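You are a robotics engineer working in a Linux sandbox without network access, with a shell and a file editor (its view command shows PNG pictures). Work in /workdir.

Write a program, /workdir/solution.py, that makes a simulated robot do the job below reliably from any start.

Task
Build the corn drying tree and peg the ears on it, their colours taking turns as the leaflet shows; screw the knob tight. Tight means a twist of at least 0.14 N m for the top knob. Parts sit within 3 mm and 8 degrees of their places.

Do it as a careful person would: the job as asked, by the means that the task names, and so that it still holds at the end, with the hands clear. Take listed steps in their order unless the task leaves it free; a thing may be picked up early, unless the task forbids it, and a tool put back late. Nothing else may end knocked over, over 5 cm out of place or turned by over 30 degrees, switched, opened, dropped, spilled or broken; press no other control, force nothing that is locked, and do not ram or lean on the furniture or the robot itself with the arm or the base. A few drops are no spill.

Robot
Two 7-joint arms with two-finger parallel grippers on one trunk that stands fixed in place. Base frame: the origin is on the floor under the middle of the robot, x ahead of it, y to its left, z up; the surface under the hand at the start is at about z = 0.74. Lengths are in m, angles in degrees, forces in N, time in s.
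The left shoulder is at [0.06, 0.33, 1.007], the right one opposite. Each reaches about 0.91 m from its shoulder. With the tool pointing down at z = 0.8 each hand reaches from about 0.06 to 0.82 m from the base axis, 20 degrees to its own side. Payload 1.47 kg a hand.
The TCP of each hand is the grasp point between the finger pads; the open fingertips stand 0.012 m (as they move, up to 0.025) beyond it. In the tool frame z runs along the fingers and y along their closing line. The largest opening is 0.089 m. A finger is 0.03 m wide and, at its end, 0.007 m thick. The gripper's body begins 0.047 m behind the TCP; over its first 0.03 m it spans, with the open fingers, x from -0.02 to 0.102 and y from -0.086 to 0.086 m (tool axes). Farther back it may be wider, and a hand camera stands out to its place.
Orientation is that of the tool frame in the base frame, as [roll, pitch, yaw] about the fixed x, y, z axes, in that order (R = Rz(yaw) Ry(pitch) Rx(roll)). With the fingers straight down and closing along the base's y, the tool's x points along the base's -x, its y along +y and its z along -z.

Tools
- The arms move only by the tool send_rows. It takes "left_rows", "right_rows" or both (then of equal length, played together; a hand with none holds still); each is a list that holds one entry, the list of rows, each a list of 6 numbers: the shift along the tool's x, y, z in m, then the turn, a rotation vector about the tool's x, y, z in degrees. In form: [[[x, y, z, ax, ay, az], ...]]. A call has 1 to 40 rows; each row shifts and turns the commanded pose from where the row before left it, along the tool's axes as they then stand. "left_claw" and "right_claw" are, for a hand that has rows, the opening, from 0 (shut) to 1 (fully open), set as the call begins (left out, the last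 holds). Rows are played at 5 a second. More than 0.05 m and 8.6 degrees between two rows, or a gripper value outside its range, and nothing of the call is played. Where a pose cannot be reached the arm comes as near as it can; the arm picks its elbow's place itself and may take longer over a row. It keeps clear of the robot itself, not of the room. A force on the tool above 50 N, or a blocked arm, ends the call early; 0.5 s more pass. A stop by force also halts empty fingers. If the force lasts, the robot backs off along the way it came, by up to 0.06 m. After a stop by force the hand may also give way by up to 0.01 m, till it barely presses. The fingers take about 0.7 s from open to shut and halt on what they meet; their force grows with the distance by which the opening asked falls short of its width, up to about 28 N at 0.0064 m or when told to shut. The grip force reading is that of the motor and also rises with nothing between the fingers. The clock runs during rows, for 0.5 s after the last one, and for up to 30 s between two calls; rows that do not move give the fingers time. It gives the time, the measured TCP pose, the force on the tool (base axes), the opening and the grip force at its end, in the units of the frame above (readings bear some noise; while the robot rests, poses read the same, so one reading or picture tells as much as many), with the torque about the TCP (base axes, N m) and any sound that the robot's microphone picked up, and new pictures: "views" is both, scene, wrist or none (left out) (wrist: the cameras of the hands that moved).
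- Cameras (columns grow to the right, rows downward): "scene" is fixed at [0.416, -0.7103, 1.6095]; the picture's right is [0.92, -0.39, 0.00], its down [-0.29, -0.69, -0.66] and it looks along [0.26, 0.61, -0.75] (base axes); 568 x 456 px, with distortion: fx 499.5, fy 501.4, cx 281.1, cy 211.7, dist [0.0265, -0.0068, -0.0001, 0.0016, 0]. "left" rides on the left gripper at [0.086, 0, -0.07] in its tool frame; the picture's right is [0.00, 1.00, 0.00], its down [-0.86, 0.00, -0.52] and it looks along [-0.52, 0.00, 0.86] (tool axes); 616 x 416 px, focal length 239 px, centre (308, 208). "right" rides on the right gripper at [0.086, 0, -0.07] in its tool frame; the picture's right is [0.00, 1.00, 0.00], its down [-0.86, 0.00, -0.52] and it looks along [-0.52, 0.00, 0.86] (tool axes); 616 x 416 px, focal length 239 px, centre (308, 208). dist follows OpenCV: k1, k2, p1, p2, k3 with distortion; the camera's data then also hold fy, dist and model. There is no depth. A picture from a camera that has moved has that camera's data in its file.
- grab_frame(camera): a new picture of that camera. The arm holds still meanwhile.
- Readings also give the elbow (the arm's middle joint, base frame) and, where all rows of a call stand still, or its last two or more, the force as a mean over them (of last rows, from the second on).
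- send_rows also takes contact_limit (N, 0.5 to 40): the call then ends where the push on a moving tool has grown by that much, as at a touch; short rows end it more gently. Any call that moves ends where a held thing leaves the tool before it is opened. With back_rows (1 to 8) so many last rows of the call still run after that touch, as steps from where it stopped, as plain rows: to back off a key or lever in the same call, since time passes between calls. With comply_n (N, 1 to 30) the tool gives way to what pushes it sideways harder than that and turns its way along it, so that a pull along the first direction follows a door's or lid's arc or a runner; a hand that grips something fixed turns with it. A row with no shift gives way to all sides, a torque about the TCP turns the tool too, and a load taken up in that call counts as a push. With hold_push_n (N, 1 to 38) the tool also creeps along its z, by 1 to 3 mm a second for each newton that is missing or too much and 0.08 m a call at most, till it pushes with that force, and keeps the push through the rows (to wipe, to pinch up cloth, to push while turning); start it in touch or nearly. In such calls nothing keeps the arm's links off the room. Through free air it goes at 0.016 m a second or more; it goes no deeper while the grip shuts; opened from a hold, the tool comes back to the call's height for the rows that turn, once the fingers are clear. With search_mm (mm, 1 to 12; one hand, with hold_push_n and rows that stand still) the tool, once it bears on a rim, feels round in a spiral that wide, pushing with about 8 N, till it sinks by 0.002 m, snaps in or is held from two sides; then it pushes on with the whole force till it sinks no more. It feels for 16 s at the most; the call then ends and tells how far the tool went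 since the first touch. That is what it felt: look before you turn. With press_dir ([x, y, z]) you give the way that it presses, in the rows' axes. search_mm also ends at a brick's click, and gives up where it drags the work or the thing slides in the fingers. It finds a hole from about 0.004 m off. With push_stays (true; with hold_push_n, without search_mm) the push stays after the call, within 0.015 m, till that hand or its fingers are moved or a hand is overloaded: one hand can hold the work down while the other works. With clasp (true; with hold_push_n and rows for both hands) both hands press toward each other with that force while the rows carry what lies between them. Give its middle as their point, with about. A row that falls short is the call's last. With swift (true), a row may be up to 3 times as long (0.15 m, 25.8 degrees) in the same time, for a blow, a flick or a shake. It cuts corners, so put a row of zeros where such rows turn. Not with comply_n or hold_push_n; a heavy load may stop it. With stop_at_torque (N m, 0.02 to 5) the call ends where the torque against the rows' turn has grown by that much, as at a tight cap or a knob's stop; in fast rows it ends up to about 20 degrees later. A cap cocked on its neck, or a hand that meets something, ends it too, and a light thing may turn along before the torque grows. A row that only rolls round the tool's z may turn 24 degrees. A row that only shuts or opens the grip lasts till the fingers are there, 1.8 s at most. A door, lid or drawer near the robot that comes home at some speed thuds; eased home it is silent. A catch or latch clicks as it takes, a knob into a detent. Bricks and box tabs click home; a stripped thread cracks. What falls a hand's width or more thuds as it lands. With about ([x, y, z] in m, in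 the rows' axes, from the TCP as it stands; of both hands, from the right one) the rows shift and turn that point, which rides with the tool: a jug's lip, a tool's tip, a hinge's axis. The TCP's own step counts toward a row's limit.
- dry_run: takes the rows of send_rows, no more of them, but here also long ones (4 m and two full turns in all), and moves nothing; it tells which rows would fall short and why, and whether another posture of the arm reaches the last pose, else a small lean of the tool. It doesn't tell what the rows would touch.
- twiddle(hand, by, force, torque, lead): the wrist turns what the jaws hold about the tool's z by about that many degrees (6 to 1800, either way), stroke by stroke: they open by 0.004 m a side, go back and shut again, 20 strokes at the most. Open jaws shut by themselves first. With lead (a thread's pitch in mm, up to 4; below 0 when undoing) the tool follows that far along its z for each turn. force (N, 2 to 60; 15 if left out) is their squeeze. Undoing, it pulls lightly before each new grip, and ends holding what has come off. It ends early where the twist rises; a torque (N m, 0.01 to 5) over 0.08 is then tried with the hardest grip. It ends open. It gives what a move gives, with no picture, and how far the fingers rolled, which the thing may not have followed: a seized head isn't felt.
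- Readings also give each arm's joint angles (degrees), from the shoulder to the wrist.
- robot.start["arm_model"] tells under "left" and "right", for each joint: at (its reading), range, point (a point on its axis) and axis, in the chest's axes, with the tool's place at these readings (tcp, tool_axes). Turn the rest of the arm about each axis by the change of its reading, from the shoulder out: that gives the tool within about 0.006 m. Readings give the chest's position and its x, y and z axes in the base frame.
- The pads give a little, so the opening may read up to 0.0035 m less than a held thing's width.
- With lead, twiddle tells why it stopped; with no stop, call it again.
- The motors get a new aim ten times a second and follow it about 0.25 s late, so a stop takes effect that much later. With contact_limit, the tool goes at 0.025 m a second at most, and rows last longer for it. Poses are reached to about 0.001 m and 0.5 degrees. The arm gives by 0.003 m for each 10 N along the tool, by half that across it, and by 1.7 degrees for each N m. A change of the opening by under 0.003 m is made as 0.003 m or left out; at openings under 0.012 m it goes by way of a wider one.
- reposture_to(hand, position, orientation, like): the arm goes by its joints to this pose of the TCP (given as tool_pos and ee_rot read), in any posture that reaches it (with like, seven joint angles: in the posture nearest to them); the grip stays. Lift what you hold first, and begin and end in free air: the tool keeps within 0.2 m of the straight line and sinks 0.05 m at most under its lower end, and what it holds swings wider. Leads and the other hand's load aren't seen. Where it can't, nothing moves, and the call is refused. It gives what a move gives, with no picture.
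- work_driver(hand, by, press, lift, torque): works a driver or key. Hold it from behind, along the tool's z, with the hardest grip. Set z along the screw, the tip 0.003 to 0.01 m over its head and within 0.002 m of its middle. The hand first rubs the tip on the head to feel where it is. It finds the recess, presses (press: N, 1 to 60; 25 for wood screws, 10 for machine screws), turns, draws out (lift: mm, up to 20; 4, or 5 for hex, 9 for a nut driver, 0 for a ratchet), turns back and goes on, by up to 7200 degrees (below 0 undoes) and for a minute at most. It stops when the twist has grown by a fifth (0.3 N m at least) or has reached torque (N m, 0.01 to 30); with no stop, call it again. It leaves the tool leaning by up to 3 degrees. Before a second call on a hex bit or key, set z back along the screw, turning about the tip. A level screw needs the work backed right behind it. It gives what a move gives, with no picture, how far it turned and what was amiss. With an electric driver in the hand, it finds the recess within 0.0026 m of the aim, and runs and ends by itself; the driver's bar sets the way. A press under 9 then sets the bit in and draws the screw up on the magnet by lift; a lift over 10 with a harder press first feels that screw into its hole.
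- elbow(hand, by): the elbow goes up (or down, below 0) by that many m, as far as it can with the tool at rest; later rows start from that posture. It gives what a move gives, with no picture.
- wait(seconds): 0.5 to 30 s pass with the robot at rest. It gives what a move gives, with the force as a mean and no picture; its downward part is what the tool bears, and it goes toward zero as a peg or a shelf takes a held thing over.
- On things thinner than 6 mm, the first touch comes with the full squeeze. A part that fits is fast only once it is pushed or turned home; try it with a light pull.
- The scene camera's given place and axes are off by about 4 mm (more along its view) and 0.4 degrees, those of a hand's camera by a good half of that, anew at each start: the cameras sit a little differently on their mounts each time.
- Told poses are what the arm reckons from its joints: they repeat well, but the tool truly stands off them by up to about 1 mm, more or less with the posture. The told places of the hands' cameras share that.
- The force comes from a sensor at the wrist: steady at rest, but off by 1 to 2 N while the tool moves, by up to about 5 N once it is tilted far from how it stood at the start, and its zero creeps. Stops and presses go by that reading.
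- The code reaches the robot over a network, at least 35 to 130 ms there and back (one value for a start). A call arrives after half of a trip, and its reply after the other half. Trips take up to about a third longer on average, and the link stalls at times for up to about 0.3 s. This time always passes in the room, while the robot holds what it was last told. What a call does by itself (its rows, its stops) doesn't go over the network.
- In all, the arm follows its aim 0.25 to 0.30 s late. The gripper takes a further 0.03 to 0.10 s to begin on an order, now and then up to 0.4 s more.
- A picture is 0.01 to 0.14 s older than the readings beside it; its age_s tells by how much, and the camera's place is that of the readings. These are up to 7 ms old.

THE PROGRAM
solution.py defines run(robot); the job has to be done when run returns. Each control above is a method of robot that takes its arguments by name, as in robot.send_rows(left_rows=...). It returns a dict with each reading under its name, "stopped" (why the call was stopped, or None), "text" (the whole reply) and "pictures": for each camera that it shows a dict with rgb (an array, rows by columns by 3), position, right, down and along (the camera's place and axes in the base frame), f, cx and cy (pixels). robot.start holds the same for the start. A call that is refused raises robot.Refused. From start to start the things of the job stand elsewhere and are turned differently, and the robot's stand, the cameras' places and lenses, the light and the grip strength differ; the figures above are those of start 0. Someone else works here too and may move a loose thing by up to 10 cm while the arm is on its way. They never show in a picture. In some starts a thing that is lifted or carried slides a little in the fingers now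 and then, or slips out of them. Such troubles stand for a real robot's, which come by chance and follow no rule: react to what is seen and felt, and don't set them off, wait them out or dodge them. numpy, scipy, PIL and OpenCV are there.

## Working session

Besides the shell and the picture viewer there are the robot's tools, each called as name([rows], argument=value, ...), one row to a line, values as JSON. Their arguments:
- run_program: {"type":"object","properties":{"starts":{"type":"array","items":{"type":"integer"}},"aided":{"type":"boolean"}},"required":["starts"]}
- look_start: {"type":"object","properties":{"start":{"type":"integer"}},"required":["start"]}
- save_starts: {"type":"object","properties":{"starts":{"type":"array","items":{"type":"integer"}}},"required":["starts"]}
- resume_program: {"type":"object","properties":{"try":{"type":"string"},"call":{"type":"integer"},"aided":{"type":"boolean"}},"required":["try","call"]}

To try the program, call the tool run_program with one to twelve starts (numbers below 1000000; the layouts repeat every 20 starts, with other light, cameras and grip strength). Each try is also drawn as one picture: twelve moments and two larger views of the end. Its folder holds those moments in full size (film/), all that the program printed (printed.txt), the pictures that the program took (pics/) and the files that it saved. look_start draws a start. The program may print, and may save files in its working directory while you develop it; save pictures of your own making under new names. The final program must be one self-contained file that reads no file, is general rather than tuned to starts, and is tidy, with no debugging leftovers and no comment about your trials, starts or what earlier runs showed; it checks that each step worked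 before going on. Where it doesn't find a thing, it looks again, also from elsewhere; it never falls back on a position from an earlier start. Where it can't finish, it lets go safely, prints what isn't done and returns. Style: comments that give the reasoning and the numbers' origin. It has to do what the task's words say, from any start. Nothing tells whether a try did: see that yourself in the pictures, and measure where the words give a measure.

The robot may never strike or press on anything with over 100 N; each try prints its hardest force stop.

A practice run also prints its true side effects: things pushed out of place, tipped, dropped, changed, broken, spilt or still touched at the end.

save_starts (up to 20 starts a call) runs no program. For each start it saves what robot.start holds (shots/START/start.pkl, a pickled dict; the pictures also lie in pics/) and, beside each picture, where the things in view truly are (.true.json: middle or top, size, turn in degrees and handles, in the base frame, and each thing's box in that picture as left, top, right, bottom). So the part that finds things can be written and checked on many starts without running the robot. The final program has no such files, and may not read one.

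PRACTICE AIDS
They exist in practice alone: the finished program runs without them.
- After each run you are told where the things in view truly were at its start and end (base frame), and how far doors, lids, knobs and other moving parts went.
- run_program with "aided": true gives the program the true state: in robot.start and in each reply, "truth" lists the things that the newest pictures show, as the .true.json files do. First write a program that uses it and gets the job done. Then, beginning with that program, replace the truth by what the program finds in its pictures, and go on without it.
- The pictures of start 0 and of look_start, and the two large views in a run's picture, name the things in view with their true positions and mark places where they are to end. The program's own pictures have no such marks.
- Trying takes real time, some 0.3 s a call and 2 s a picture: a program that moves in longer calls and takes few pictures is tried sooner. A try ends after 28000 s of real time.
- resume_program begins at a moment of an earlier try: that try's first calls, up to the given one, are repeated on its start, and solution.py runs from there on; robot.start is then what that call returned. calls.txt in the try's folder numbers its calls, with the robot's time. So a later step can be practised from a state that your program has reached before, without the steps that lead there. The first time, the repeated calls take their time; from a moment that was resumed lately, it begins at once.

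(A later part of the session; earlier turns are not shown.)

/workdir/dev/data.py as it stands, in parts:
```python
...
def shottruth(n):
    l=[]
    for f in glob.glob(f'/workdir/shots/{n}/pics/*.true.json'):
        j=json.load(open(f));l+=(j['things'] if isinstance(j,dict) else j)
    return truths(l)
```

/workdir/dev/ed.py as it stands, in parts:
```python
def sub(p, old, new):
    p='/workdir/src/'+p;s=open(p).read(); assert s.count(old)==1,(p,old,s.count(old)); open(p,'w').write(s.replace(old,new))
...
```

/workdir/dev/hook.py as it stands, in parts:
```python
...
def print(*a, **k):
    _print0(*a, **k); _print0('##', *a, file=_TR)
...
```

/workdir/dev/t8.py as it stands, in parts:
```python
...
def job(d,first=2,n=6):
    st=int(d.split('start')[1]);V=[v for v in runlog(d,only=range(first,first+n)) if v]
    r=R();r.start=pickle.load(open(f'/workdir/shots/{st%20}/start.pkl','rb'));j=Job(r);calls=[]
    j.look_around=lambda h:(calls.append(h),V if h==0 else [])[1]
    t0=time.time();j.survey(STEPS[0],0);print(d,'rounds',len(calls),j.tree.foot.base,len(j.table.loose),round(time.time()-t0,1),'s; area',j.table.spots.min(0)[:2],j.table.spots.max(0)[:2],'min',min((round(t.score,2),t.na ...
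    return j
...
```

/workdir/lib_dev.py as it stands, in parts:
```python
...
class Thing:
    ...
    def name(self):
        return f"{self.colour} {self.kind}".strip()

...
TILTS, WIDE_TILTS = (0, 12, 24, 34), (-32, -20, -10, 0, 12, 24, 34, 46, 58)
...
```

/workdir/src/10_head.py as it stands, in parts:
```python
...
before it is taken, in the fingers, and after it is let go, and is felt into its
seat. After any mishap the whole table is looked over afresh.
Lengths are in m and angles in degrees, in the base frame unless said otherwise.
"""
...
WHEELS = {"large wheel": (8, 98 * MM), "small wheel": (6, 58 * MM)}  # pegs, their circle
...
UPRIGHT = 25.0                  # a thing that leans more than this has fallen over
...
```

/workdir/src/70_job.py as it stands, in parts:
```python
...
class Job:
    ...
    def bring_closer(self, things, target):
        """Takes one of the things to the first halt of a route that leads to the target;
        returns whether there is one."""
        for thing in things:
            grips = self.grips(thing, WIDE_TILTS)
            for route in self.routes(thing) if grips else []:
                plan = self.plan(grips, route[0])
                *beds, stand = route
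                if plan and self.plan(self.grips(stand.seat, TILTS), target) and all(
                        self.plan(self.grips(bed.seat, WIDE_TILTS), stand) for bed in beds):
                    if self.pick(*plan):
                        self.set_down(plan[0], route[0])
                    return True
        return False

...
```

```bash
cd /workdir/dev
cat > t55.py <<'E'
from t8 import *
for d in sys.argv[1:]:
    j=job(d);T=shottruth(int(d.split('start')[1])%20)
    print('   ',[(t.name[:5],(t.base*1000).round().tolist(),round(t.score,2)) for t in j.table.loose if 'spacer' in t.name],[(x.base*1000).round().tolist() for x in T if 'spacer' in x.name])
E
(timeout 560 sh -c 'python3 t51.py; python3 t50.py 015_start120 015_start123 015_start127' > /tmp/a.txt 2>&1 & sleep 2; timeout 550 python3 t55.py $(cd ../runs; ls -d 015_* 026_*) > /tmp/b.txt 2>&1; wait); cut -c1-900 /tmp/a.txt; sed 's/area.*min/min/; s/np.float64//g' /tmp/b.txt | cut -c1-170
```

```text
['141_right', '142_right', '143_right', '147_left', '148_left', '149_left'] True
True 22.766602516174316 [(array([ 0.57 , -0.021,  0.766]), array([-0.986,  0.128, -0.106]), np.float64(0.8809523809523809))]
OK
red r h55 t34 [ 0.75 -0.12]; red r h35 t0 [0.54 0.12]; red r h25 t0 [ 0.47 -0.1 ]; red l h-25 t12 [0.72 0.12]; yel l h-35 t24 [0.78 0.09]; yel l h-25 t0 [0.46 0.01]; yel l h-5 t24 [0.81 0.15]; yel l h-65 t34 [0.87 0.21]; lar l h45 t58 [ 0.54 -0.29]; lon r h-7 t34 bed[ 0.6  -0.48]; lar r h-45 t12 19.91077423095703
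015_start120 rounds 1 [ 0.617 -0.1    0.74 ] 20 17.5 s; area [ 0.367 -0.698] [1.297 0.623] min (np.float64(0.86), 'knob')
   was r h90 t-20 [0.54 0.03]; sma r h20 t12 [ 0.72 -0.36]; lon r h90 t46 [ 0.75 -0.18]; red l h-65 t34 [0.75 0.  ]; red r h45 t-10 [ 0.45 -0.12]; red r h-25 t24 [ 0.78 -0.06]; red r h35 t0 [0.6  0.06]; yel r h45 t12 [0.66 0.06]; yel r h35 t0 [ 0.45 -0.06]; yel r h15 t0 [ 0.44 -0.18]; yel l h-25 t12 [0.72 0.06]; lar r h-70 t58 [ 0.54 -0.36]; 26
015_start123 rounds 1 [0.501 0.069 0.74 ] 20 16.9 s; area [ 0.222 -0.698] [1.295 0.688] min (np.float64(0.82), 'knob')
   was l h-30 t-20 [0.63 0.15]; sma r h40 t-10 [ 0.57 -0.26]; lon l h-90 t46 [ 0.42 -0.06]; red r h35 t0 [ 0.63 -0.03]; red l h-75 t0 [0.3  0.07]; red r h15 t0 [ 0.48 -0.09]; red l h-15 t0 [0.66 0.21]; yel r h35 t0 [ 0.54 -0.09]; yel l h-25 t0 [0.3  0.01]; yel r h45 t0 [ 0.3  -0.05]; yel l h-25 t12 [0.69 0.12]; lar r h-5 t34 [ 0.39 -0.26]; 29
015_start127 rounds 1 [0.562 0.095 0.74 ] 20 16.8 s; area [ 0.315 -0.698] [1.295 0.688] min (np.float64(0.82), 'knob')
   was l h-30 t-10 [ 0.57 -0.06]; sma r h40 t12 [ 0.67 -0.26]; lon r h0 t46 [ 0.66 -0.03]; red l h-65 t12 [0.72 0.06]; red l h-75 t0 [0.4  0.03]; red r h15 t0 [ 0.51 -0.06]; red l h-15 t0 [0.72 0.15]; yel r h35 t0 [ 0.63 -0.09]; yel l h-15 t0 [ 0.4  -0.02]; yel l h-35 t0 [ 0.39 -0.08]; yel l h-65 t24 [0.72 0.  ]; lar r h-5 t34 [ 0.49 -0.26]; 28
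015_start120 rounds 1 [ 0.617 -0.1    0.74 ] 20 15.9 s; min ((0.86), 'knob')
    [('short', [448.0, -65.0, 744.0], (0.99)), ('long ', [444.0, -177.0, 744.0], (0.97))] [[448.0, -64.0, 744.0], [445.0, -177.0, 744.0]]
015_start121 rounds 1 [0.68  0.006 0.74 ] 20 14.4 s; min ((0.85), 'cream ear')
    [('short', [499.0, 63.0, 744.0], (0.9)), ('long ', [506.0, -50.0, 744.0], (0.97))] [[498.0, 63.0, 744.0], [505.0, -50.0, 744.0]]
015_start122 rounds 1 [ 0.571 -0.033  0.74 ] 20 14.7 s; min ((0.83), 'knob')
    [('short', [338.0, -44.0, 744.0], (0.98)), ('long ', [333.0, -157.0, 744.0], (0.98))] [[338.0, -45.0, 744.0], [333.0, -157.0, 744.0]]
015_start123 rounds 1 [0.501 0.069 0.74 ] 20 17.1 s; min ((0.82), 'knob')
    [('short', [303.0, 65.0, 744.0], (0.97)), ('long ', [300.0, -48.0, 744.0], (0.97))] [[304.0, 65.0, 744.0], [301.0, -47.0, 744.0]]
015_start124 rounds 1 [ 0.605 -0.059  0.74 ] 20 16.8 s; min ((0.84), 'red ear')
    [('short', [410.0, 32.0, 744.0], (0.99)), ('long ', [405.0, -81.0, 744.0], (0.98))] [[410.0, 32.0, 744.0], [405.0, -81.0, 744.0]]
015_start125 rounds 1 [ 0.641 -0.039  0.74 ] 20 14.8 s; min ((0.82), 'cream ear')
    [('short', [395.0, 41.0, 744.0], (0.99)), ('long ', [409.0, -72.0, 744.0], (0.98))] [[396.0, 40.0, 744.0], [411.0, -72.0, 744.0]]
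015_start126 rounds 1 [0.598 0.049 0.74 ] 20 16.9 s; min ((0.77), 'washer')
    [('short', [359.0, 38.0, 744.0], (0.88)), ('long ', [368.0, -74.0, 744.0], (0.94))] [[360.0, 39.0, 744.0], [369.0, -74.0, 744.0]]
015_start127 rounds 1 [0.562 0.095 0.74 ] 20 17.3 s; min ((0.82), 'knob')
    [('short', [403.0, 34.0, 744.0], (1.0)), ('long ', [390.0, -78.0, 744.0], (0.97))] [[403.0, 34.0, 744.0], [391.0, -79.0, 744.0]]
015_start128 rounds 1 [ 0.517 -0.108  0.74 ] 20 15.7 s; min ((0.75), 'washer')
    [('short', [346.0, -38.0, 744.0], (0.97)), ('long ', [341.0, -151.0, 744.0], (0.98))] [[345.0, -38.0, 744.0], [339.0, -150.0, 744.0]]
015_start129 rounds 1 [ 0.683 -0.176  0.74 ] 20 16.2 s; min ((0.83), 'washer')
    [('short', [438.0, -108.0, 744.0], (0.97)), ('long ', [446.0, -221.0, 744.0], (0.93))] [[438.0, -109.0, 744.0], [446.0, -222.0, 744.0]]
015_start130 rounds 1 [0.593 0.015 0.74 ] 20 15.4 s; min ((0.78), 'knob')
    [('short', [407.0, 77.0, 744.0], (0.96)), ('long ', [403.0, -36.0, 744.0], (0.97))] [[408.0, 77.0, 744.0], [404.0, -36.0, 744.0]]
015_start131 rounds 1 [ 0.573 -0.121  0.74 ] 20 15.4 s; min ((0.86), 'cream ear')
    [('short', [341.0, -104.0, 744.0], (0.99)), ('long ', [334.0, -217.0, 744.0], (0.98))] [[341.0, -104.0, 744.0], [334.0, -216.0, 744.0]]
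026_start164 rounds 1 [ 0.607 -0.057  0.74 ] 20 15.5 s; min ((0.81), 'knob')
    [('short', [412.0, 33.0, 744.0], (0.99)), ('long ', [406.0, -80.0, 744.0], (0.98))] [[410.0, 32.0, 744.0], [405.0, -81.0, 744.0]]
026_start165 rounds 1 [ 0.641 -0.038  0.74 ] 20 13.2 s; min ((0.81), 'knob')
    [('short', [396.0, 41.0, 744.0], (1.0)), ('long ', [411.0, -70.0, 744.0], (0.98))] [[396.0, 40.0, 744.0], [411.0, -72.0, 744.0]]
026_start167 rounds 1 [0.563 0.095 0.74 ] 20 13.0 s; min ((0.82), 'knob')
    [('short', [403.0, 35.0, 744.0], (0.99)), ('long ', [391.0, -77.0, 744.0], (0.97))] [[403.0, 34.0, 744.0], [391.0, -79.0, 744.0]]
026_start168 rounds 1 [ 0.517 -0.109  0.74 ] 20 14.1 s; min ((0.84), 'cream ear')
    [('short', [345.0, -38.0, 744.0], (0.96)), ('long ', [339.0, -151.0, 744.0], (0.98))] [[345.0, -38.0, 744.0], [339.0, -150.0, 744.0]]
026_start169 rounds 1 [ 0.682 -0.176  0.74 ] 20 12.2 s; min ((0.86), 'knob')
    [('short', [437.0, -109.0, 744.0], (0.98)), ('long ', [446.0, -222.0, 744.0], (0.97))] [[438.0, -109.0, 744.0], [446.0, -222.0, 744.0]]
026_start170 rounds 1 [0.594 0.016 0.74 ] 20 12.1 s; min ((0.81), 'cream ear')
    [('short', [408.0, 77.0, 744.0], (0.99)), ('long ', [404.0, -36.0, 744.0], (0.98))] [[408.0, 77.0, 744.0], [404.0, -36.0, 744.0]]
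026_start171 rounds 1 [ 0.573 -0.12   0.74 ] 20 12.6 s; min ((0.68), 'washer')
    [('short', [341.0, -102.0, 744.0], (0.98)), ('long ', [334.0, -215.0, 744.0], (0.98))] [[341.0, -104.0, 744.0], [334.0, -216.0, 744.0]]
026_start173 rounds 1 [ 0.664 -0.003  0.74 ] 20 12.6 s; min ((0.83), 'knob')
    [('short', [457.0, 15.0, 744.0], (0.99)), ('long ', [468.0, -98.0, 744.0], (0.99))] [[456.0, 16.0, 744.0], [467.0, -96.0, 744.0]]
```

```bash
cd /workdir/dev; cat > /tmp/e.py <<'E'
import sys;sys.path.insert(0,'/workdir/dev')
from ed import *
sub('70_job.py','''            grips = self.grips(thing, WIDE_TILTS)
''','''            grips = self.grips(thing, TILTS) if thing.lean <= UPRIGHT else []
            if not grips and thing.kind not in WHEELS:  # tilted far, the hand would meet the pegs
                grips = self.grips(thing, WIDE_TILTS)
''')
sub('10_head.py','''seat. After any mishap the whole table is looked over afresh.
''','''seat. After any mishap the whole table is looked over afresh. What has fallen is stood
up again, and the tree is taken apart as far as need be to get at it.
''')
E
python3 /tmp/e.py; (timeout 560 sh -c 'python3 t51.py; python3 t50.py 015_start120 015_start123 015_start127 015_start129' > /tmp/a.txt 2>&1 & sleep 2; timeout 550 python3 t50.py 015_start121 015_start122 015_start125 015_start128 015_start131 > /tmp/b.txt 2>&1; wait); grep -hv rounds /tmp/a.txt /tmp/b.txt | sed 's/\[[^]]*\]//g' | cut -c1-420; cd ..; awk 'length>100' src/*.py; ./build.sh dev/drop3.py
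```

```text
 True
True 20.31815004348755 ), array(), np.float64(0.8809523809523809))]
OK
red r h55 t34 ; red r h35 t0 ; red r h25 t0 ; red l h-25 t12 ; yel l h-35 t24 ; yel l h-25 t0 ; yel l h-5 t24 ; yel l h-65 t34 ; lar l h-75 t34 ; lon r h-7 t34 bed; lar r h-45 t12 13.901448488235474
   was r h-20 t34 ; sma r h20 t12 ; lon r h-20 t34 ; red l h-65 t34 ; red r h75 t0 ; red r h-25 t24 ; red r h35 t0 ; yel r h45 t12 ; yel r h35 t0 ; yel r h15 t0 ; yel l h-25 t12 ; lar r h-25 t34 ; 16
   was l h10 t34 ; sma r h40 t0 ; lon l h-80 t34 ; red r h35 t0 ; red l h-75 t0 ; red r h15 t0 ; red l h-15 t0 ; yel r h35 t0 ; yel l h-25 t0 ; yel r h45 t0 ; yel l h-25 t12 ; lar r h-5 t34 ; 17
   was l h10 t34 ; sma r h40 t12 ; lon r h0 t34 ; red l h-65 t12 ; red l h-75 t0 ; red r h15 t0 ; red l h-15 t0 ; yel r h35 t0 ; yel l h-15 t0 ; yel l h-35 t0 ; yel l h-65 t24 ; lar r h-5 t34 ; 16
   was r h-5 t24 ; sma r h35 t0 ; lon r h-25 t34 ; red r h5 t12 ; red r h-15 t0 ; red r h15 t0 ; red l h-75 t24 ; yel r h15 t12 ; yel r h25 t0 ; yel r h15 t0 ; yel r h-5 t24 ; lar r h80 t34 ; 13
   was r h45 t24 ; sma r h15 t12 ; lon l h5 t34 ; red l h-35 t24 ; red r h65 t0 ; red r h15 t0 ; red l h-25 t0 ; yel r h55 t34 ; yel r h35 t0 ; yel l h-15 t24 ; yel l h-25 t12 ; lar r h75 t34 ; 15
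   was r h5 t24 ; sma r h45 t0 ; lon l h5 t34 ; red r h35 t0 ; red r h35 t0 ; red r h25 t0 ; red l h-25 t0 ; yel r h25 t0 ; yel l h-35 t0 ; yel r h55 t0 ; yel l h-25 t12 ; lar r h90 t34 ; 17
   was l h-35 t24 ; sma r h15 t12 ; lon r h-15 t34 ; red l h-55 t34 ; red r h35 t0 ; red r h15 t0 ; red l h-25 t0 ; yel r h15 t0 ; yel r h35 t0 ; yel r h5 t0 ; yel l h-55 t24 ; lar r h75 t34 ; 13
   was l h-85 t34 ; sma r h15 t0 ; lon r h75 t34 ; red r h35 t0 ; red r h35 t0 ; red r h15 t0 ; red r h25 t0 ; yel r h15 t0 ; yel r h25 t0 ; yel r h5 t0 ; yel r h5 t12 ; lar r h-30 t34 ; 16
   was r h55 t24 ; sma r h35 t0 ; lon r h-25 t34 ; red r h5 t12 ; red r h-15 t0 ; red r h15 t0 ; red r h35 t0 ; yel r h15 t12 ; yel r h25 t0 ; yel r h15 t0 ; yel r h25 t0 ; lar r h80 t34 ; 15
1919 solution.py
```

run_program(starts=[165,168,170,182,183,186,194,197], aided=true)

```text
start 165: the program ran to its end; ended at 1840 s after 612 calls; force stops 0; side effects: none; picture: runs/027_start165/film.png
truly, at the start (base frame, m): drying tree foot middle [0.641, -0.04, 0.827], turned -86.0 degrees; short spacer middle [0.396, 0.04, 0.754], turned -83.0 degrees; large peg wheel middle [0.488, -0.31, 0.758], turned -90.0 degrees; yellow corn ear middle [0.675, 0.336, 0.776], turned -90.0 degrees; red corn ear middle [0.442, 0.43, 0.772], turned 117.0 degrees; yellow corn ear middle [0.621, 0.229, 0.776], turned -156.0 degrees; red corn ear middle [0.364, 0.369, 0.772], turned -123.0 degrees; yellow corn ear middle [0.662, 0.178, 0.776], turned 107.0 degrees; red corn ear middle [0.726, 0.337, 0.772], turned 59.0 degrees; yellow corn ear middle [0.599, 0.355, 0.776], turned -46.0 degrees; red corn ear middle [0.545, 0.204, 0.776], turned -90.0 degrees; long spacer middle [0.411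, -0.072, 0.774], turned -83.0 degrees; small peg wheel middle [0.67, -0.31, 0.758], turned -90.0 degrees; purple corn ear middle [0.675, 0.27, 0.776], turned -90.0 degrees; cream corn ear middle [0.571, 0.444, 0.772], turned -111.0 degrees; purple corn ear middle [0.508, 0.267, 0.776], turned -84.0 degrees
truly, at the end (base frame, m): drying tree foot middle [0.641, -0.04, 0.827], turned -86.0 degrees; short spacer middle [0.641, -0.04, 0.767], turned 29.0 degrees; large peg wheel middle [0.641, -0.04, 0.791], turned 120.0 degrees; yellow corn ear middle [0.592, 0.046, 0.817], turned -92.0 degrees; red corn ear middle [0.666, 0.055, 0.817], turned 74.0 degrees; yellow corn ear middle [0.689, -0.124, 0.817], turned -115.0 degrees; yellow corn ear middle [0.556, -0.088, 0.817], turned 36.0 degrees; red corn ear middle [0.615, -0.133, 0.817], turned -100.0 degrees; yellow corn ear middle [0.725, 0.009, 0.817], turned -16.0 degrees; red corn ear middle [0.735, -0.065, 0.817], turned -102.0 degrees; long spacer middle [0.641, -0.039, 0.833], turned 173.0 degrees; small peg wheel middle [0.641, -0.039, 0.877], turned -60.0 degrees; brass collar middle [0.641, -0.039, 0.894], turned -48.0 degrees; top knob middle [0.393, 0.093, 0.756], turned -83.0 degrees; corn ear tray middle [0.544, 0.27, 0.748], turned -90.0 degrees; drying wheel tray middle [0.555, -0.31, 0.745], turned -90.0 degrees
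DROP short spacer 0.071 74.7
Mishap: dev
Mishap: the short spacer is no longer where it was
DROP long spacer 0.066 443.5
Mishap: dev
Mishap: the fingers did not close on the small wheel
DROP washer 0.102 1120.8
Mishap: dev
Not done: the tree lacks 1 x knob, 3 x purple ear, 3 x cream ear
Not done: the knob is not tight.
real 2464 cpu 211 pics 238

start 168: the program ran to its end; ended at 784 s after 240 calls; force stops 0; side effects: none; picture: runs/027_start168/film.png
truly, at the start (base frame, m): drying tree foot middle [0.515, -0.109, 0.827], turned -108.0 degrees; short spacer middle [0.345, -0.038, 0.754], turned -93.0 degrees; large peg wheel middle [0.438, -0.36, 0.758], turned -90.0 degrees; yellow corn ear middle [0.625, 0.258, 0.776], turned -21.0 degrees; red corn ear middle [0.434, 0.349, 0.772], turned -45.0 degrees; yellow corn ear middle [0.606, 0.364, 0.772], turned -103.0 degrees; red corn ear middle [0.328, 0.345, 0.772], turned 91.0 degrees; yellow corn ear middle [0.365, 0.154, 0.776], turned -90.0 degrees; red corn ear middle [0.495, 0.22, 0.776], turned -90.0 degrees; yellow corn ear middle [0.566, 0.267, 0.776], turned -176.0 degrees; red corn ear middle [0.519, 0.147, 0.776], turned -91.0 degrees; long spacer middle [0.339, -0.15, 0.774], turned -93.0 degrees; small peg wheel middle [0.62, -0.36, 0.758], turned -90.0 degrees; purple corn ear middle [0.61, 0.195, 0.776], turned 174.0 degrees; cream corn ear middle [0.542, 0.357, 0.772], turned 98.0 degrees; purple corn ear middle [0.45, 0.237, 0.776], turned -81.0 degrees
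truly, at the end (base frame, m): drying tree foot middle [0.515, -0.109, 0.827], turned -108.0 degrees; large peg wheel middle [0.515, -0.109, 0.791], turned -66.0 degrees; yellow corn ear middle [0.475, -0.019, 0.817], turned -100.0 degrees; red corn ear middle [0.55, -0.017, 0.817], turned -95.0 degrees; yellow corn ear middle [0.604, -0.068, 0.817], turned -152.0 degrees; red corn ear middle [0.48, -0.2, 0.817], turned 60.0 degrees; yellow corn ear middle [0.555, -0.197, 0.817], turned -149.0 degrees; red corn ear middle [0.606, -0.143, 0.817], turned -109.0 degrees; yellow corn ear middle [0.426, -0.148, 0.817], turned 136.0 degrees; red corn ear middle [0.423, -0.073, 0.817], turned -144.0 degrees; long spacer middle [0.516, -0.109, 0.833], turned -109.0 degrees; small peg wheel middle [0.516, -0.108, 0.877], turned -36.0 degrees; purple corn ear middle [0.61, 0.195, 0.776], turned 174.0 degrees; cream corn ear middle [0.542, 0.357, 0.772], turned 98.0 degrees; purple corn ear middle [0.45, 0.237, 0.776], turned -81.0 degrees; cream corn ear middle [0.347, 0.291, 0.776], turned 117.0 degrees
DROP short spacer 0.098 60.6
Mishap: dev
DROP long spacer 0.091 393.8
Mishap: dev
DROP washer 0.094 718.2
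Mishap: dev
Not done: the tree lacks 1 x knob, 3 x purple ear, 3 x cream ear
Not done: the knob is not tight.
real 1253 cpu 335 pics 98

start 170: the program ran to its end; ended at 1284 s after 425 calls; force stops 0; side effects: none; picture: runs/027_start170/film.png
truly, at the start (base frame, m): drying tree foot middle [0.593, 0.016, 0.827], turned 48.0 degrees; short spacer middle [0.408, 0.077, 0.754], turned -92.0 degrees; large peg wheel middle [0.49, -0.273, 0.758], turned -90.0 degrees; yellow corn ear middle [0.735, 0.272, 0.772], turned -153.0 degrees; red corn ear middle [0.481, 0.468, 0.772], turned -42.0 degrees; yellow corn ear middle [0.61, 0.32, 0.776], turned -90.0 degrees; red corn ear middle [0.455, 0.374, 0.776], turned 120.0 degrees; yellow corn ear middle [0.415, 0.254, 0.776], turned -90.0 degrees; red corn ear middle [0.545, 0.32, 0.776], turned -90.0 degrees; yellow corn ear middle [0.61, 0.386, 0.776], turned -90.0 degrees; red corn ear middle [0.661, 0.24, 0.776], turned -163.0 degrees; long spacer middle [0.404, -0.036, 0.774], turned -92.0 degrees; small peg wheel middle [0.672, -0.275, 0.758], turned -90.0 degrees; purple corn ear middle [0.699, 0.458, 0.772], turned 97.0 degrees; cream corn ear middle [0.572, 0.493, 0.772], turned 4.0 degrees; purple corn ear middle [0.525, 0.37, 0.776], turned 171.0 degrees
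truly, at the end (base frame, m): drying tree foot middle [0.593, 0.016, 0.827], turned 48.0 degrees; short spacer middle [0.593, 0.016, 0.767], turned -110.0 degrees; large peg wheel middle [0.593, 0.016, 0.791], turned 44.0 degrees; yellow corn ear middle [0.691, 0.015, 0.817], turned -149.0 degrees; red corn ear middle [0.663, 0.084, 0.817], turned -99.0 degrees; yellow corn ear middle [0.594, 0.114, 0.817], turned -84.0 degrees; red corn ear middle [0.522, -0.052, 0.817], turned 44.0 degrees; red corn ear middle [0.525, 0.086, 0.817], turned -120.0 degrees; yellow corn ear middle [0.591, -0.081, 0.817], turned 58.0 degrees; red corn ear middle [0.661, -0.054, 0.817], turned 69.0 degrees; long spacer middle [0.594, 0.016, 0.833], turned -69.0 degrees; small peg wheel middle [0.593, 0.016, 0.877], turned -61.0 degrees; purple corn ear middle [0.699, 0.458, 0.772], turned 97.0 degrees; cream corn ear middle [0.572, 0.493, 0.772], turned 4.0 degrees; purple corn ear middle [0.524, 0.37, 0.776], turned 171.0 degrees; cream corn ear middle [0.609, 0.254, 0.776], turned -90.0 degrees
DROP short spacer 0.065 54.8
Mishap: dev
DROP large wheel 0.079 143.6
Mishap: dev
DROP long spacer 0.127 391.8
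Mishap: dev
Mishap: the left hand fell short of its aim
DROP washer 0.112 607.0
Mishap: dev
Not done: the tree lacks 1 x knob, 3 x purple ear, 3 x cream ear
Not done: the knob is not tight.
real 1538 cpu 198 pics 172

start 182: the program ran to its end; ended at 735 s after 239 calls; force stops 0; side effects: tree washer is still touched; picture: runs/027_start182/film.png
truly, at the start (base frame, m): drying tree foot middle [0.571, -0.033, 0.827], turned -98.0 degrees; short spacer middle [0.338, -0.044, 0.754], turned -92.0 degrees; large peg wheel middle [0.439, -0.341, 0.758], turned -89.0 degrees; yellow corn ear middle [0.625, 0.286, 0.776], turned -90.0 degrees; red corn ear middle [0.416, 0.232, 0.776], turned -63.0 degrees; yellow corn ear middle [0.681, 0.257, 0.772], turned 25.0 degrees; red corn ear middle [0.408, 0.36, 0.772], turned -78.0 degrees; yellow corn ear middle [0.379, 0.136, 0.776], turned -176.0 degrees; red corn ear middle [0.685, 0.319, 0.772], turned 9.0 degrees; yellow corn ear middle [0.566, 0.4, 0.772], turned -139.0 degrees; red corn ear middle [0.495, 0.154, 0.776], turned -90.0 degrees; long spacer middle [0.333, -0.157, 0.774], turned -92.0 degrees; small peg wheel middle [0.621, -0.339, 0.758], turned -89.0 degrees; purple corn ear middle [0.614, 0.17, 0.776], turned 66.0 degrees; cream corn ear middle [0.568, 0.246, 0.776], turned 134.0 degrees; purple corn ear middle [0.47, 0.365, 0.772], turned 101.0 degrees
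truly, at the end (base frame, m): drying tree foot middle [0.571, -0.033, 0.827], turned -98.0 degrees; short spacer middle [0.571, -0.033, 0.767], turned -102.0 degrees; large peg wheel middle [0.57, -0.033, 0.791], turned -62.0 degrees; yellow corn ear middle [0.484, -0.078, 0.817], turned -137.0 degrees; red corn ear middle [0.663, -0.062, 0.817], turned -24.0 degrees; yellow corn ear middle [0.525, 0.054, 0.817], turned 47.0 degrees; red corn ear middle [0.6, 0.061, 0.817], turned -145.0 degrees; yellow corn ear middle [0.616, -0.119, 0.817], turned 127.0 degrees; red corn ear middle [0.541, -0.126, 0.817], turned -52.0 degrees; yellow corn ear middle [0.657, 0.013, 0.817], turned -176.0 degrees; red corn ear middle [0.477, -0.003, 0.817], turned -69.0 degrees; long spacer middle [0.571, -0.032, 0.833], turned 155.0 degrees; small peg wheel middle [0.57, -0.033, 0.877], turned -32.0 degrees; purple corn ear middle [0.613, 0.17, 0.776], turned 66.0 degrees; purple corn ear middle [0.47, 0.365, 0.772], turned 101.0 degrees; cream corn ear middle [0.399, 0.296, 0.776], turned 0.0 degrees
DROP short spacer 0.067 59.4
Mishap: dev
DROP long spacer 0.067 345.5
Mishap: dev
DROP washer 0.088 636.6
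Mishap: dev
Mishap: it found no way there; nothing moved
Mishap: it found no way there; nothing moved
Mishap: it found no way there; nothing moved
Mishap: it found no way there; nothing moved
Mishap: it found no way there; nothing moved
Mishap: it found no way there; nothing moved
Mishap: it found no way there; nothing moved
Not done: the tree lacks 1 x washer, 1 x knob, 3 x purple ear, 3 x cream ear
Not done: the knob is not tight.
real 933 cpu 107 pics 87

start 183: the program ran to its end; ended at 1580 s after 468 calls; force stops 0; side effects: tree washer is still touched; picture: runs/027_start183/film.png
truly, at the start (base frame, m): drying tree foot middle [0.502, 0.069, 0.827], turned -70.0 degrees; short spacer middle [0.304, 0.066, 0.754], turned -91.0 degrees; large peg wheel middle [0.388, -0.26, 0.758], turned -90.0 degrees; yellow corn ear middle [0.586, 0.401, 0.776], turned -37.0 degrees; red corn ear middle [0.312, 0.477, 0.772], turned -66.0 degrees; yellow corn ear middle [0.596, 0.459, 0.772], turned 56.0 degrees; red corn ear middle [0.337, 0.396, 0.776], turned 115.0 degrees; yellow corn ear middle [0.315, 0.254, 0.776], turned -90.0 degrees; red corn ear middle [0.445, 0.32, 0.776], turned -90.0 degrees; yellow corn ear middle [0.5, 0.465, 0.772], turned 93.0 degrees; red corn ear middle [0.365, 0.227, 0.776], turned -157.0 degrees; long spacer middle [0.301, -0.047, 0.774], turned -91.0 degrees; small peg wheel middle [0.57, -0.26, 0.758], turned -90.0 degrees; purple corn ear middle [0.554, 0.293, 0.776], turned 121.0 degrees; cream corn ear middle [0.445, 0.386, 0.776], turned -90.0 degrees; purple corn ear middle [0.398, 0.343, 0.776], turned -72.0 degrees
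truly, at the end (base frame, m): drying tree foot middle [0.502, 0.069, 0.827], turned -70.0 degrees; short spacer middle [0.502, 0.068, 0.767], turned -110.0 degrees; large peg wheel middle [0.502, 0.068, 0.791], turned -111.0 degrees; yellow corn ear middle [0.592, 0.108, 0.817], turned -47.0 degrees; red corn ear middle [0.537, 0.16, 0.817], turned -44.0 degrees; yellow corn ear middle [0.462, 0.158, 0.817], turned -7.0 degrees; red corn ear middle [0.411, 0.103, 0.817], turned 20.0 degrees; yellow corn ear middle [0.542, -0.02, 0.817], turned -105.0 degrees; red corn ear middle [0.467, -0.023, 0.817], turned 152.0 degrees; yellow corn ear middle [0.413, 0.029, 0.817], turned 1.0 degrees; red corn ear middle [0.593, 0.034, 0.817], turned 124.0 degrees; long spacer middle [0.502, 0.069, 0.833], turned -94.0 degrees; small peg wheel middle [0.503, 0.068, 0.877], turned -66.0 degrees; purple corn ear middle [0.554, 0.293, 0.776], turned 121.0 degrees; cream corn ear middle [0.445, 0.386, 0.776], turned -90.0 degrees; purple corn ear middle [0.398, 0.343, 0.776], turned -72.0 degrees
DROP short spacer 0.107 72.7
Mishap: dev
Mishap: nothing can be taken off the tree to make room
Mishap: nothing can be taken off the tree to make room
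DROP large wheel 0.06 303.2
Mishap: dev
DROP long spacer 0.066 558.6
Mishap: dev
Mishap: the fingers did not close on the long spacer
Mishap: the left hand fell short of its aim
Mishap: the left hand was stopped: stopped in row 10 (left hand): the held thing left the tool; the commanded pose is now the measured one
DROP washer 0.09 1522.5
Mishap: dev
Mishap: it found no way there; nothing moved
Mishap: it found no way there; nothing moved
Mishap: it found no way there; nothing moved
Mishap: it found no way there; nothing moved
Mishap: it found no way there; nothing moved
Mishap: it found no way there; nothing moved
Mishap: it found no way there; nothing moved
Not done: the tree lacks 1 x washer, 1 x knob, 3 x purple ear, 3 x cream ear
Not done: the knob is not tight.
real 2696 cpu 786 pics 209

start 186: the program ran to its end; ended at 1618 s after 510 calls; force stops 0; side effects: none; picture: runs/027_start186/film.png
truly, at the start (base frame, m): drying tree foot middle [0.599, 0.049, 0.827], turned -94.0 degrees; short spacer middle [0.36, 0.039, 0.754], turned -86.0 degrees; large peg wheel middle [0.438, -0.31, 0.758], turned -90.0 degrees; yellow corn ear middle [0.497, 0.251, 0.776], turned -160.0 degrees; red corn ear middle [0.37, 0.252, 0.776], turned -80.0 degrees; yellow corn ear middle [0.667, 0.395, 0.772], turned 128.0 degrees; red corn ear middle [0.473, 0.426, 0.772], turned -73.0 degrees; yellow corn ear middle [0.365, 0.204, 0.776], turned -90.0 degrees; red corn ear middle [0.679, 0.255, 0.772], turned -154.0 degrees; yellow corn ear middle [0.56, 0.336, 0.776], turned -90.0 degrees; red corn ear middle [0.495, 0.204, 0.776], turned -90.0 degrees; long spacer middle [0.369, -0.074, 0.774], turned -86.0 degrees; small peg wheel middle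 [0.62, -0.31, 0.758], turned -90.0 degrees; purple corn ear middle [0.592, 0.413, 0.772], turned -35.0 degrees; cream corn ear middle [0.495, 0.336, 0.776], turned -90.0 degrees; purple corn ear middle [0.406, 0.31, 0.776], turned -106.0 degrees
truly, at the end (base frame, m): drying tree foot middle [0.599, 0.049, 0.827], turned -94.0 degrees; large peg wheel middle [0.598, 0.049, 0.791], turned -155.0 degrees; yellow corn ear middle [0.64, -0.039, 0.817], turned -87.0 degrees; red corn ear middle [0.565, -0.043, 0.817], turned -108.0 degrees; yellow corn ear middle [0.687, 0.092, 0.817], turned 117.0 degrees; red corn ear middle [0.632, 0.142, 0.817], turned -149.0 degrees; yellow corn ear middle [0.509, 0.008, 0.817], turned -26.0 degrees; red corn ear middle [0.506, 0.082, 0.817], turned 167.0 degrees; yellow corn ear middle [0.557, 0.139, 0.817], turned -77.0 degrees; red corn ear middle [0.69, 0.016, 0.817], turned -162.0 degrees; long spacer middle [0.598, 0.05, 0.833], turned 93.0 degrees; small peg wheel middle [0.599, 0.05, 0.877], turned -35.0 degrees; purple corn ear middle [0.592, 0.413, 0.772], turned -35.0 degrees; cream corn ear middle [0.495, 0.336, 0.776], turned -90.0 degrees; purple corn ear middle [0.43, 0.204, 0.776], turned -90.0 degrees; cream corn ear middle [0.606, 0.209, 0.776], turned 19.0 degrees
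DROP long spacer 0.098 296.7
Mishap: dev
Mishap: the right hand was stopped: stopped in row 4 (right hand): the held thing left the tool; the commanded pose is now the measured one
DROP washer 0.097 572.3
Mishap: dev
Mishap: the long spacer is no longer where it was
Mishap: the left hand was stopped: stopped in row 5 (left hand): the held thing left the tool; the commanded pose is now the measured one
Mishap: the right hand was stopped: stopped in row 4 (right hand): the held thing left the tool; the commanded pose is now the measured one
Mishap: the right hand was stopped: stopped in row 4 (right hand): the held thing left the tool; the commanded pose is now the measured one
Not done: the tree lacks 1 x knob, 3 x purple ear, 3 x cream ear
Not done: the knob is not tight.
real 2164 cpu 290 pics 231

start 194: the program ran to its end; ended at 1227 s after 369 calls; force stops 0; side effects: none; picture: runs/027_start194/film.png
truly, at the start (base frame, m): drying tree foot middle [0.589, 0.016, 0.827], turned 177.0 degrees; short spacer middle [0.405, 0.063, 0.754], turned -85.0 degrees; large peg wheel middle [0.492, -0.237, 0.758], turned -92.0 degrees; yellow corn ear middle [0.655, 0.461, 0.772], turned -126.0 degrees; red corn ear middle [0.375, 0.458, 0.772], turned -129.0 degrees; yellow corn ear middle [0.734, 0.381, 0.772], turned 5.0 degrees; red corn ear middle [0.415, 0.386, 0.776], turned -90.0 degrees; yellow corn ear middle [0.415, 0.254, 0.776], turned -90.0 degrees; red corn ear middle [0.543, 0.272, 0.776], turned -147.0 degrees; yellow corn ear middle [0.59, 0.34, 0.776], turned -1.0 degrees; red corn ear middle [0.692, 0.241, 0.776], turned 176.0 degrees; long spacer middle [0.415, -0.049, 0.774], turned -85.0 degrees; small peg wheel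 middle [0.674, -0.242, 0.758], turned -92.0 degrees; purple corn ear middle [0.64, 0.328, 0.776], turned -27.0 degrees; cream corn ear middle [0.545, 0.386, 0.776], turned -90.0 degrees; purple corn ear middle [0.478, 0.478, 0.772], turned 32.0 degrees
truly, at the end (base frame, m): drying tree foot middle [0.589, 0.016, 0.827], turned 177.0 degrees; large peg wheel middle [0.588, 0.016, 0.791], turned -77.0 degrees; yellow corn ear middle [0.683, 0.039, 0.817], turned 156.0 degrees; red corn ear middle [0.536, -0.066, 0.817], turned -169.0 degrees; yellow corn ear middle [0.566, 0.112, 0.817], turned -19.0 degrees; red corn ear middle [0.64, 0.1, 0.817], turned -99.0 degrees; yellow corn ear middle [0.61, -0.078, 0.817], turned -20.0 degrees; red corn ear middle [0.671, -0.035, 0.817], turned -13.0 degrees; yellow corn ear middle [0.493, -0.006, 0.817], turned -36.0 degrees; red corn ear middle [0.505, 0.068, 0.817], turned 142.0 degrees; long spacer middle [0.588, 0.017, 0.833], turned -7.0 degrees; small peg wheel middle [0.589, 0.016, 0.877], turned -77.0 degrees; purple corn ear middle [0.64, 0.328, 0.776], turned -27.0 degrees; cream corn ear middle [0.544, 0.386, 0.776], turned -90.0 degrees; purple corn ear middle [0.478, 0.478, 0.772], turned 32.0 degrees; cream corn ear middle [0.479, 0.386, 0.776], turned -90.0 degrees
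DROP long spacer 0.092 299.8
Mishap: dev
Mishap: the long spacer does not go down to its seat
Mishap: the long spacer does not go down to its seat
Mishap: the long spacer cannot be put in place with this grip
DROP washer 0.086 772.0
Mishap: dev
Not done: the tree lacks 1 x knob, 3 x purple ear, 3 x cream ear
Not done: the knob is not tight.
real 1597 cpu 245 pics 156

start 197: the program ran to its end; ended at 1398 s after 445 calls; force stops 0; side effects: none; picture: runs/027_start197/film.png
truly, at the start (base frame, m): drying tree foot middle [0.684, -0.128, 0.827], turned 5.0 degrees; short spacer middle [0.447, -0.061, 0.754], turned -81.0 degrees; large peg wheel middle [0.539, -0.428, 0.758], turned -91.0 degrees; yellow corn ear middle [0.71, 0.117, 0.776], turned 141.0 degrees; red corn ear middle [0.578, 0.164, 0.776], turned 163.0 degrees; yellow corn ear middle [0.777, 0.231, 0.772], turned -66.0 degrees; red corn ear middle [0.421, 0.323, 0.772], turned 104.0 degrees; yellow corn ear middle [0.465, 0.104, 0.776], turned -90.0 degrees; red corn ear middle [0.782, 0.129, 0.772], turned 162.0 degrees; yellow corn ear middle [0.66, 0.236, 0.776], turned -90.0 degrees; red corn ear middle [0.607, 0.091, 0.776], turned -146.0 degrees; long spacer middle [0.466, -0.172, 0.774], turned -81.0 degrees; small peg wheel middle [0.721, -0.43, 0.758], turned -91.0 degrees; purple corn ear middle [0.72, 0.258, 0.776], turned -91.0 degrees; cream corn ear middle [0.624, 0.313, 0.772], turned -107.0 degrees; purple corn ear middle [0.511, 0.18, 0.776], turned 55.0 degrees
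truly, at the end (base frame, m): drying tree foot middle [0.629, -0.09, 0.827], turned 6.0 degrees; short spacer middle [0.628, -0.09, 0.767], turned -61.0 degrees; large peg wheel middle [0.628, -0.09, 0.791], turned 34.0 degrees; yellow corn ear middle [0.709, -0.034, 0.817], turned 119.0 degrees; red corn ear middle [0.61, -0.186, 0.817], turned 95.0 degrees; yellow corn ear middle [0.547, -0.145, 0.817], turned -106.0 degrees; red corn ear middle [0.724, -0.108, 0.817], turned 11.0 degrees; yellow corn ear middle [0.573, -0.008, 0.817], turned -104.0 degrees; red corn ear middle [0.647, 0.007, 0.817], turned -168.0 degrees; yellow corn ear middle [0.683, -0.17, 0.817], turned -96.0 degrees; red corn ear middle [0.532, -0.072, 0.817], turned -100.0 degrees; long spacer middle [0.629, -0.09, 0.833], turned -116.0 degrees; small peg wheel middle [0.629, -0.09, 0.877], turned -56.0 degrees; purple corn ear middle [0.72, 0.258, 0.776], turned -91.0 degrees; cream corn ear middle [0.624, 0.313, 0.772], turned -107.0 degrees; purple corn ear middle [0.511, 0.18, 0.776], turned 55.0 degrees
DROP short spacer 0.092 74.5
Mishap: dev
DROP long spacer 0.06 353.4
Mishap: dev
DROP washer 0.116 480.5
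Mishap: dev
Mishap: the fingers did not close on the washer
Mishap: no washer can be brought to the tree
Mishap: no washer can be brought to the tree
Mishap: no washer can be brought to the tree
Mishap: no washer can be brought to the tree
Not done: the tree lacks 1 x washer, 1 x knob, 3 x purple ear, 3 x cream ear
Not done: the knob is not tight.
real 1623 cpu 204 pics 206
```

```bash
cd /workdir; cat dev/src_022/*.py > solution.py; for r in 182 183; do echo == $r; grep -v 'fit place_exactly' runs/027_start$r/trace.txt | grep -m1 -B8 -A3 'found no way' | cut -c1-190; done; echo == 197;  grep -v 'fit \|w8[89]\.' runs/027_start197/trace.txt | grep -A22 'DROP washer' | cut -c1-190; grep 'fit place_exactly washer' runs/027_start197/trace.txt | awk '{print $(NF-1), $0}' | tail -40 | sort -r | head -4 | cut -c1-150
```

```text
== 182
679.1 r pick/drag/release/set_opening [401.8  -6.5 781.7] h87 t-32 w33.6 F[-0.5  0.1  0.3] Tz0.02 q[27, 39, 30, 99, -35, 79, -14] e[24, -21, 121]  
695.8 r rest/go/_move1/move [ 340.2 -361.5 1028.2] h-0 t0 w33.6 F[-0.3  0.8  0. ] Tz-0.01 q[-22, -40, 11, 141, 7, 79, -14] e[-8, -26, 126]  
699.8 l travel/go/_move1/move [401.7  -7.6 848.6] h87 t24 w34.1 F[ 1.2 -0.2  0.2] Tz0.1 q[-72, -49, 110, 105, 27, 74, 115] e[4, 9, 119] PIC86 
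701.5 l travel/go/keep_elbow_up/command [402.   -7.4 849. ] h87 t24 w34.1 F[ 0.9 -0.6  0.4] Tz0.07 q[-110, -25, 159, 106, -8, 69, 141] e[14, 18, 125]  left hand out of reach, approached as f
705.6 l bring_closer/pick/reach_down/feel [401.4  -8.6 774.3] h87 t24 w34.1 F[ 1.3 -0.3  0.4] Tz0.11 q[-101, -35, 150, 108, 1, 59, 136] e[13, 13, 122]  
706.6 l bring_closer/pick/grip/set_opening [401.4  -8.7 774.5] h87 t24 w23.5 F[ 1.  -0.1  0.3] Tz0.09 q[-101, -35, 150, 108, 1, 59, 136] e[13, 13, 122]  
715.2 l travel/go/untwist/feel [402.1  -8.5 971.9] h87 t24 w23.5 F[ 0.9 -0.2  0. ] Tz0.07 q[-99, -19, 147, 95, -6, 86, 136] e[11, 20, 127]  
721.0 l travel/go/untwist/feel [ 402.9   -9.  1099.2] h87 t24 w23.5 F[ 1.2 -0.5  0. ] Tz0.1 q[-100, -21, 144, 72, -6, 107, 130] e[12, 19, 127]  
## Mishap: it found no way there; nothing moved
723.5 l travel/go/untwist/feel [ 402.8   -9.1 1099.5] h87 t24 w23.5 F[ 1.3 -0.4  0.1] Tz0.1 q[-100, -21, 144, 72, -6, 107, 130] e[12, 19, 127]  
## Mishap: it found no way there; nothing moved
726.1 l travel/go/untwist/feel [ 402.8   -9.1 1099.5] h87 t24 w23.5 F[ 1.2 -0.3  0.1] Tz0.09 q[-100, -21, 144, 72, -6, 107, 130] e[12, 19, 127]  
== 183
      fit confirm washer [503.1  67.  889.5] d[ 0.7 -1.1  0.5] ax[-1.1 -1.3] yaw23.8 s0.28 n3
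1548.8 l rest/go/_move1/move [ 459.9  350.6 1030.8] h-0 t-0 w88.9 F[-0.9  0.6  0. ] Tz0.03 q[10, -16, -12, 122, -3, 73, 0] e[3, 35, 130]  
1552.6 r travel/go/_move1/move [353.7  51.3 849.1] h-15 t24 w33.5 F[0.2 0.  0.5] Tz-0.02 q[-44, -42, 102, 130, 28, 38, 57] e[-5, -15, 122] PIC208 
1554.3 r travel/go/keep_elbow_up/command [354.3  51.9 848.7] h-15 t24 w33.5 F[0.6 0.  0.5] Tz-0.02 q[-75, -13, 133, 130, -24, 36, 94] e[7, -22, 128]  right hand out of reach, approached as f
1558.4 r take/pick/reach_down/feel [353.   50.7 770. ] h-15 t24 w33.5 F[0.2 0.2 0.6] Tz-0.03 q[-80, -26, 139, 132, -16, 24, 92] e[7, -16, 125]  
1559.4 r take/pick/grip/set_opening [352.9  50.7 770.1] h-15 t24 w23.8 F[ 0.2 -0.1  0.7] Tz-0.02 q[-80, -26, 139, 132, -16, 24, 92] e[7, -16, 125]  
1568.0 r travel/go/untwist/feel [351.7  50.1 970.8] h-15 t24 w23.8 F[0.3 0.1 0.1] Tz-0.03 q[-66, 4, 128, 122, -31, 58, 93] e[9, -30, 130]  
1573.8 r travel/go/untwist/feel [ 351.4   50.3 1101.4] h-15 t24 w23.8 F[0.4 0.3 0.3] Tz-0.04 q[-66, 8, 134, 104, -30, 79, 87] e[10, -32, 130]  
## Mishap: it found no way there; nothing moved
1574.9 r travel/go/untwist/feel [ 351.5   50.3 1101.4] h-15 t24 w23.8 F[0.3 0.2 0.2] Tz-0.03 q[-66, 8, 134, 104, -30, 79, 87] e[10, -32, 130]  
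## Mishap: it found no way there; nothing moved
1576.0 r travel/go/untwist/feel [ 351.9   50.4 1100.4] h-15 t24 w23.8 F[0.2 0.2 0.2] Tz-0.03 q[-66, 8, 134, 105, -30, 79, 87] e[10, -32, 130]  
== 197
## DROP washer 0.116 480.5
481.6 r travel/go/_move1/set_opening [ 541.8 -104.4  928.6] h42 t-0 w0.0 F[-0.4 -0.1  0. ] Tz0.01 q[11, 14, 15, 106, -4, 60, -14] e[18, -29, 128]  
## Mishap: dev
## OFF [('small wheel', None)]
522.1 r travel/go/_move1/move [628.  -90.6 926.3] h22 t0 w41.9 F[-0.4  0.2  0.1] Tz0.02 q[16, 31, 10, 82, -6, 68, 4] e[24, -27, 123] PIC71 
524.5 r bring_closer/pick/reach_down/feel [628.  -90.6 898.5] h22 t0 w41.9 F[-0.2 -0.2  0.3] Tz0.02 q[16, 32, 10, 84, -6, 64, 4] e[25, -27, 123]  
525.5 r bring_closer/pick/grip/set_opening [628.  -90.7 898.4] h22 t0 w30.8 F[-0.2 -0.1  0.4] Tz0.02 q[16, 32, 10, 85, -6, 64, 4] e[25, -27, 123]  
529.5 r travel/go/_move1/move [ 721.8 -430.1  853.8] h-10 t0 w30.8 F[-0.1  0.  -0.7] Tz0.0 q[-7, 46, -2, 68, 1, 65, 1] e[31, -36, 117] PIC72 
533.1 r set_down/put/lower/feel [ 722.  -429.9  786. ] h-10 t-0 w30.8 F[ 0.   0.  -0.4] Tz0.01 q[-7, 52, -2, 70, 2, 58, 1] e[32, -36, 115]  
534.7 r set_down/put/lower/feel [ 722.2 -429.9  779.2] h-10 t-0 w30.8 F[-0.1  0.  -0.1] Tz0.0 q[-7, 52, -2, 70, 2, 58, 1] e[32, -36, 115]  stopped in row 5 (right hand): the force on the too
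535.8 r set_down/put/release/set_opening [ 722.2 -430.   779.2] h-10 t-0 w42.5 F[ 0.1 -0.3  0.1] Tz0.01 q[-7, 52, -2, 70, 2, 58, 1] e[32, -36, 114]  
537.0 r put/withdraw/_move1/move [ 722.  -430.   815.5] h-10 t-0 w42.5 F[ 0.  -0.2  0. ] Tz0.0 q[-7, 49, -2, 70, 2, 61, 1] e[31, -36, 116] PIC73 
540.8 r rest/go/_move1/move [ 340.3 -361.  1030.8] h0 t0 w42.5 F[ 0.  -0.2  0.3] Tz0.01 q[-5, -39, -1, 140, 0, 79, -6] e[-8, -32, 127]  
## OFF [('long spacer', None)]
558.0 r travel/go/_move1/move [625.6 -89.  904.3] h-18 t34 w35.3 F[0.1 0.  1.2] Tz0.01 q[24, 19, 5, 111, -49, 35, 83] e[19, -27, 127] PIC75 
561.5 r bring_closer/pick/reach_down/feel [625.6 -89.3 849. ] h-18 t34 w35.3 F[0.4 0.  1.3] Tz-0.03 q[26, 25, 2, 112, -55, 30, 91] e[21, -26, 125]  
562.8 r bring_closer/pick/grip/set_opening [625.6 -89.3 849.3] h-18 t34 w25.2 F[0.4 0.1 1.5] Tz-0.04 q[26, 25, 2, 112, -55, 30, 91] e[21, -26, 125]  
569.8 r travel/go/_move1/move [ 658.3 -243.3  861. ] h60 t34 w25.2 F[-0.5  0.2  0.9] Tz-0.05 q[-37, 31, 43, 113, 20, 28, -78] e[23, -41, 124] PIC76 
573.3 r set_down/put/lower/feel [ 658.1 -243.6  794.2] h60 t34 w25.2 F[-0.4  0.1  0.7] Tz-0.04 q[-34, 39, 40, 113, 18, 20, -80] e[26, -42, 121]  
575.0 r set_down/put/lower/feel [ 658.2 -243.6  787.2] h60 t34 w25.2 F[-0.5  0.1  1.4] Tz-0.04 q[-34, 40, 40, 113, 18, 19, -81] e[26, -42, 120]  stopped in row 5 (right hand): the force on t
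576.1 r set_down/put/release/set_opening [ 658.2 -243.6  787.2] h60 t34 w35.3 F[-0.5  0.1  1. ] Tz-0.05 q[-34, 40, 40, 113, 18, 19, -81] e[26, -42, 120]  
577.7 r put/withdraw/_move1/move [ 657.6 -243.8  849.3] h60 t34 w35.3 F[-0.4  0.1  0.7] Tz-0.05 q[-37, 32, 42, 113, 19, 26, -78] e[23, -41, 124] PIC77 
## OFF [('large wheel', 7)]
s0.97       fit place_exactly washer [894.6 100.1 740. ] d[2.1 0.1 0. ] ax[0. 0.] yaw0.0 s0.97 n11
s0.97       fit place_exactly washer [894.6 100.1 740. ] d[2.1 0.1 0. ] ax[0. 0.] yaw0.0 s0.97 n11
s0.97       fit place_exactly washer [894.4 100.4 740. ] d[ 0.9 -0.6  0. ] ax[0. 0.] yaw0.0 s0.97 n8
s0.97       fit place_exactly washer [894.4 100.3 740. ] d[1.9 0.3 0. ] ax[0. 0.] yaw0.0 s0.97 n8
```

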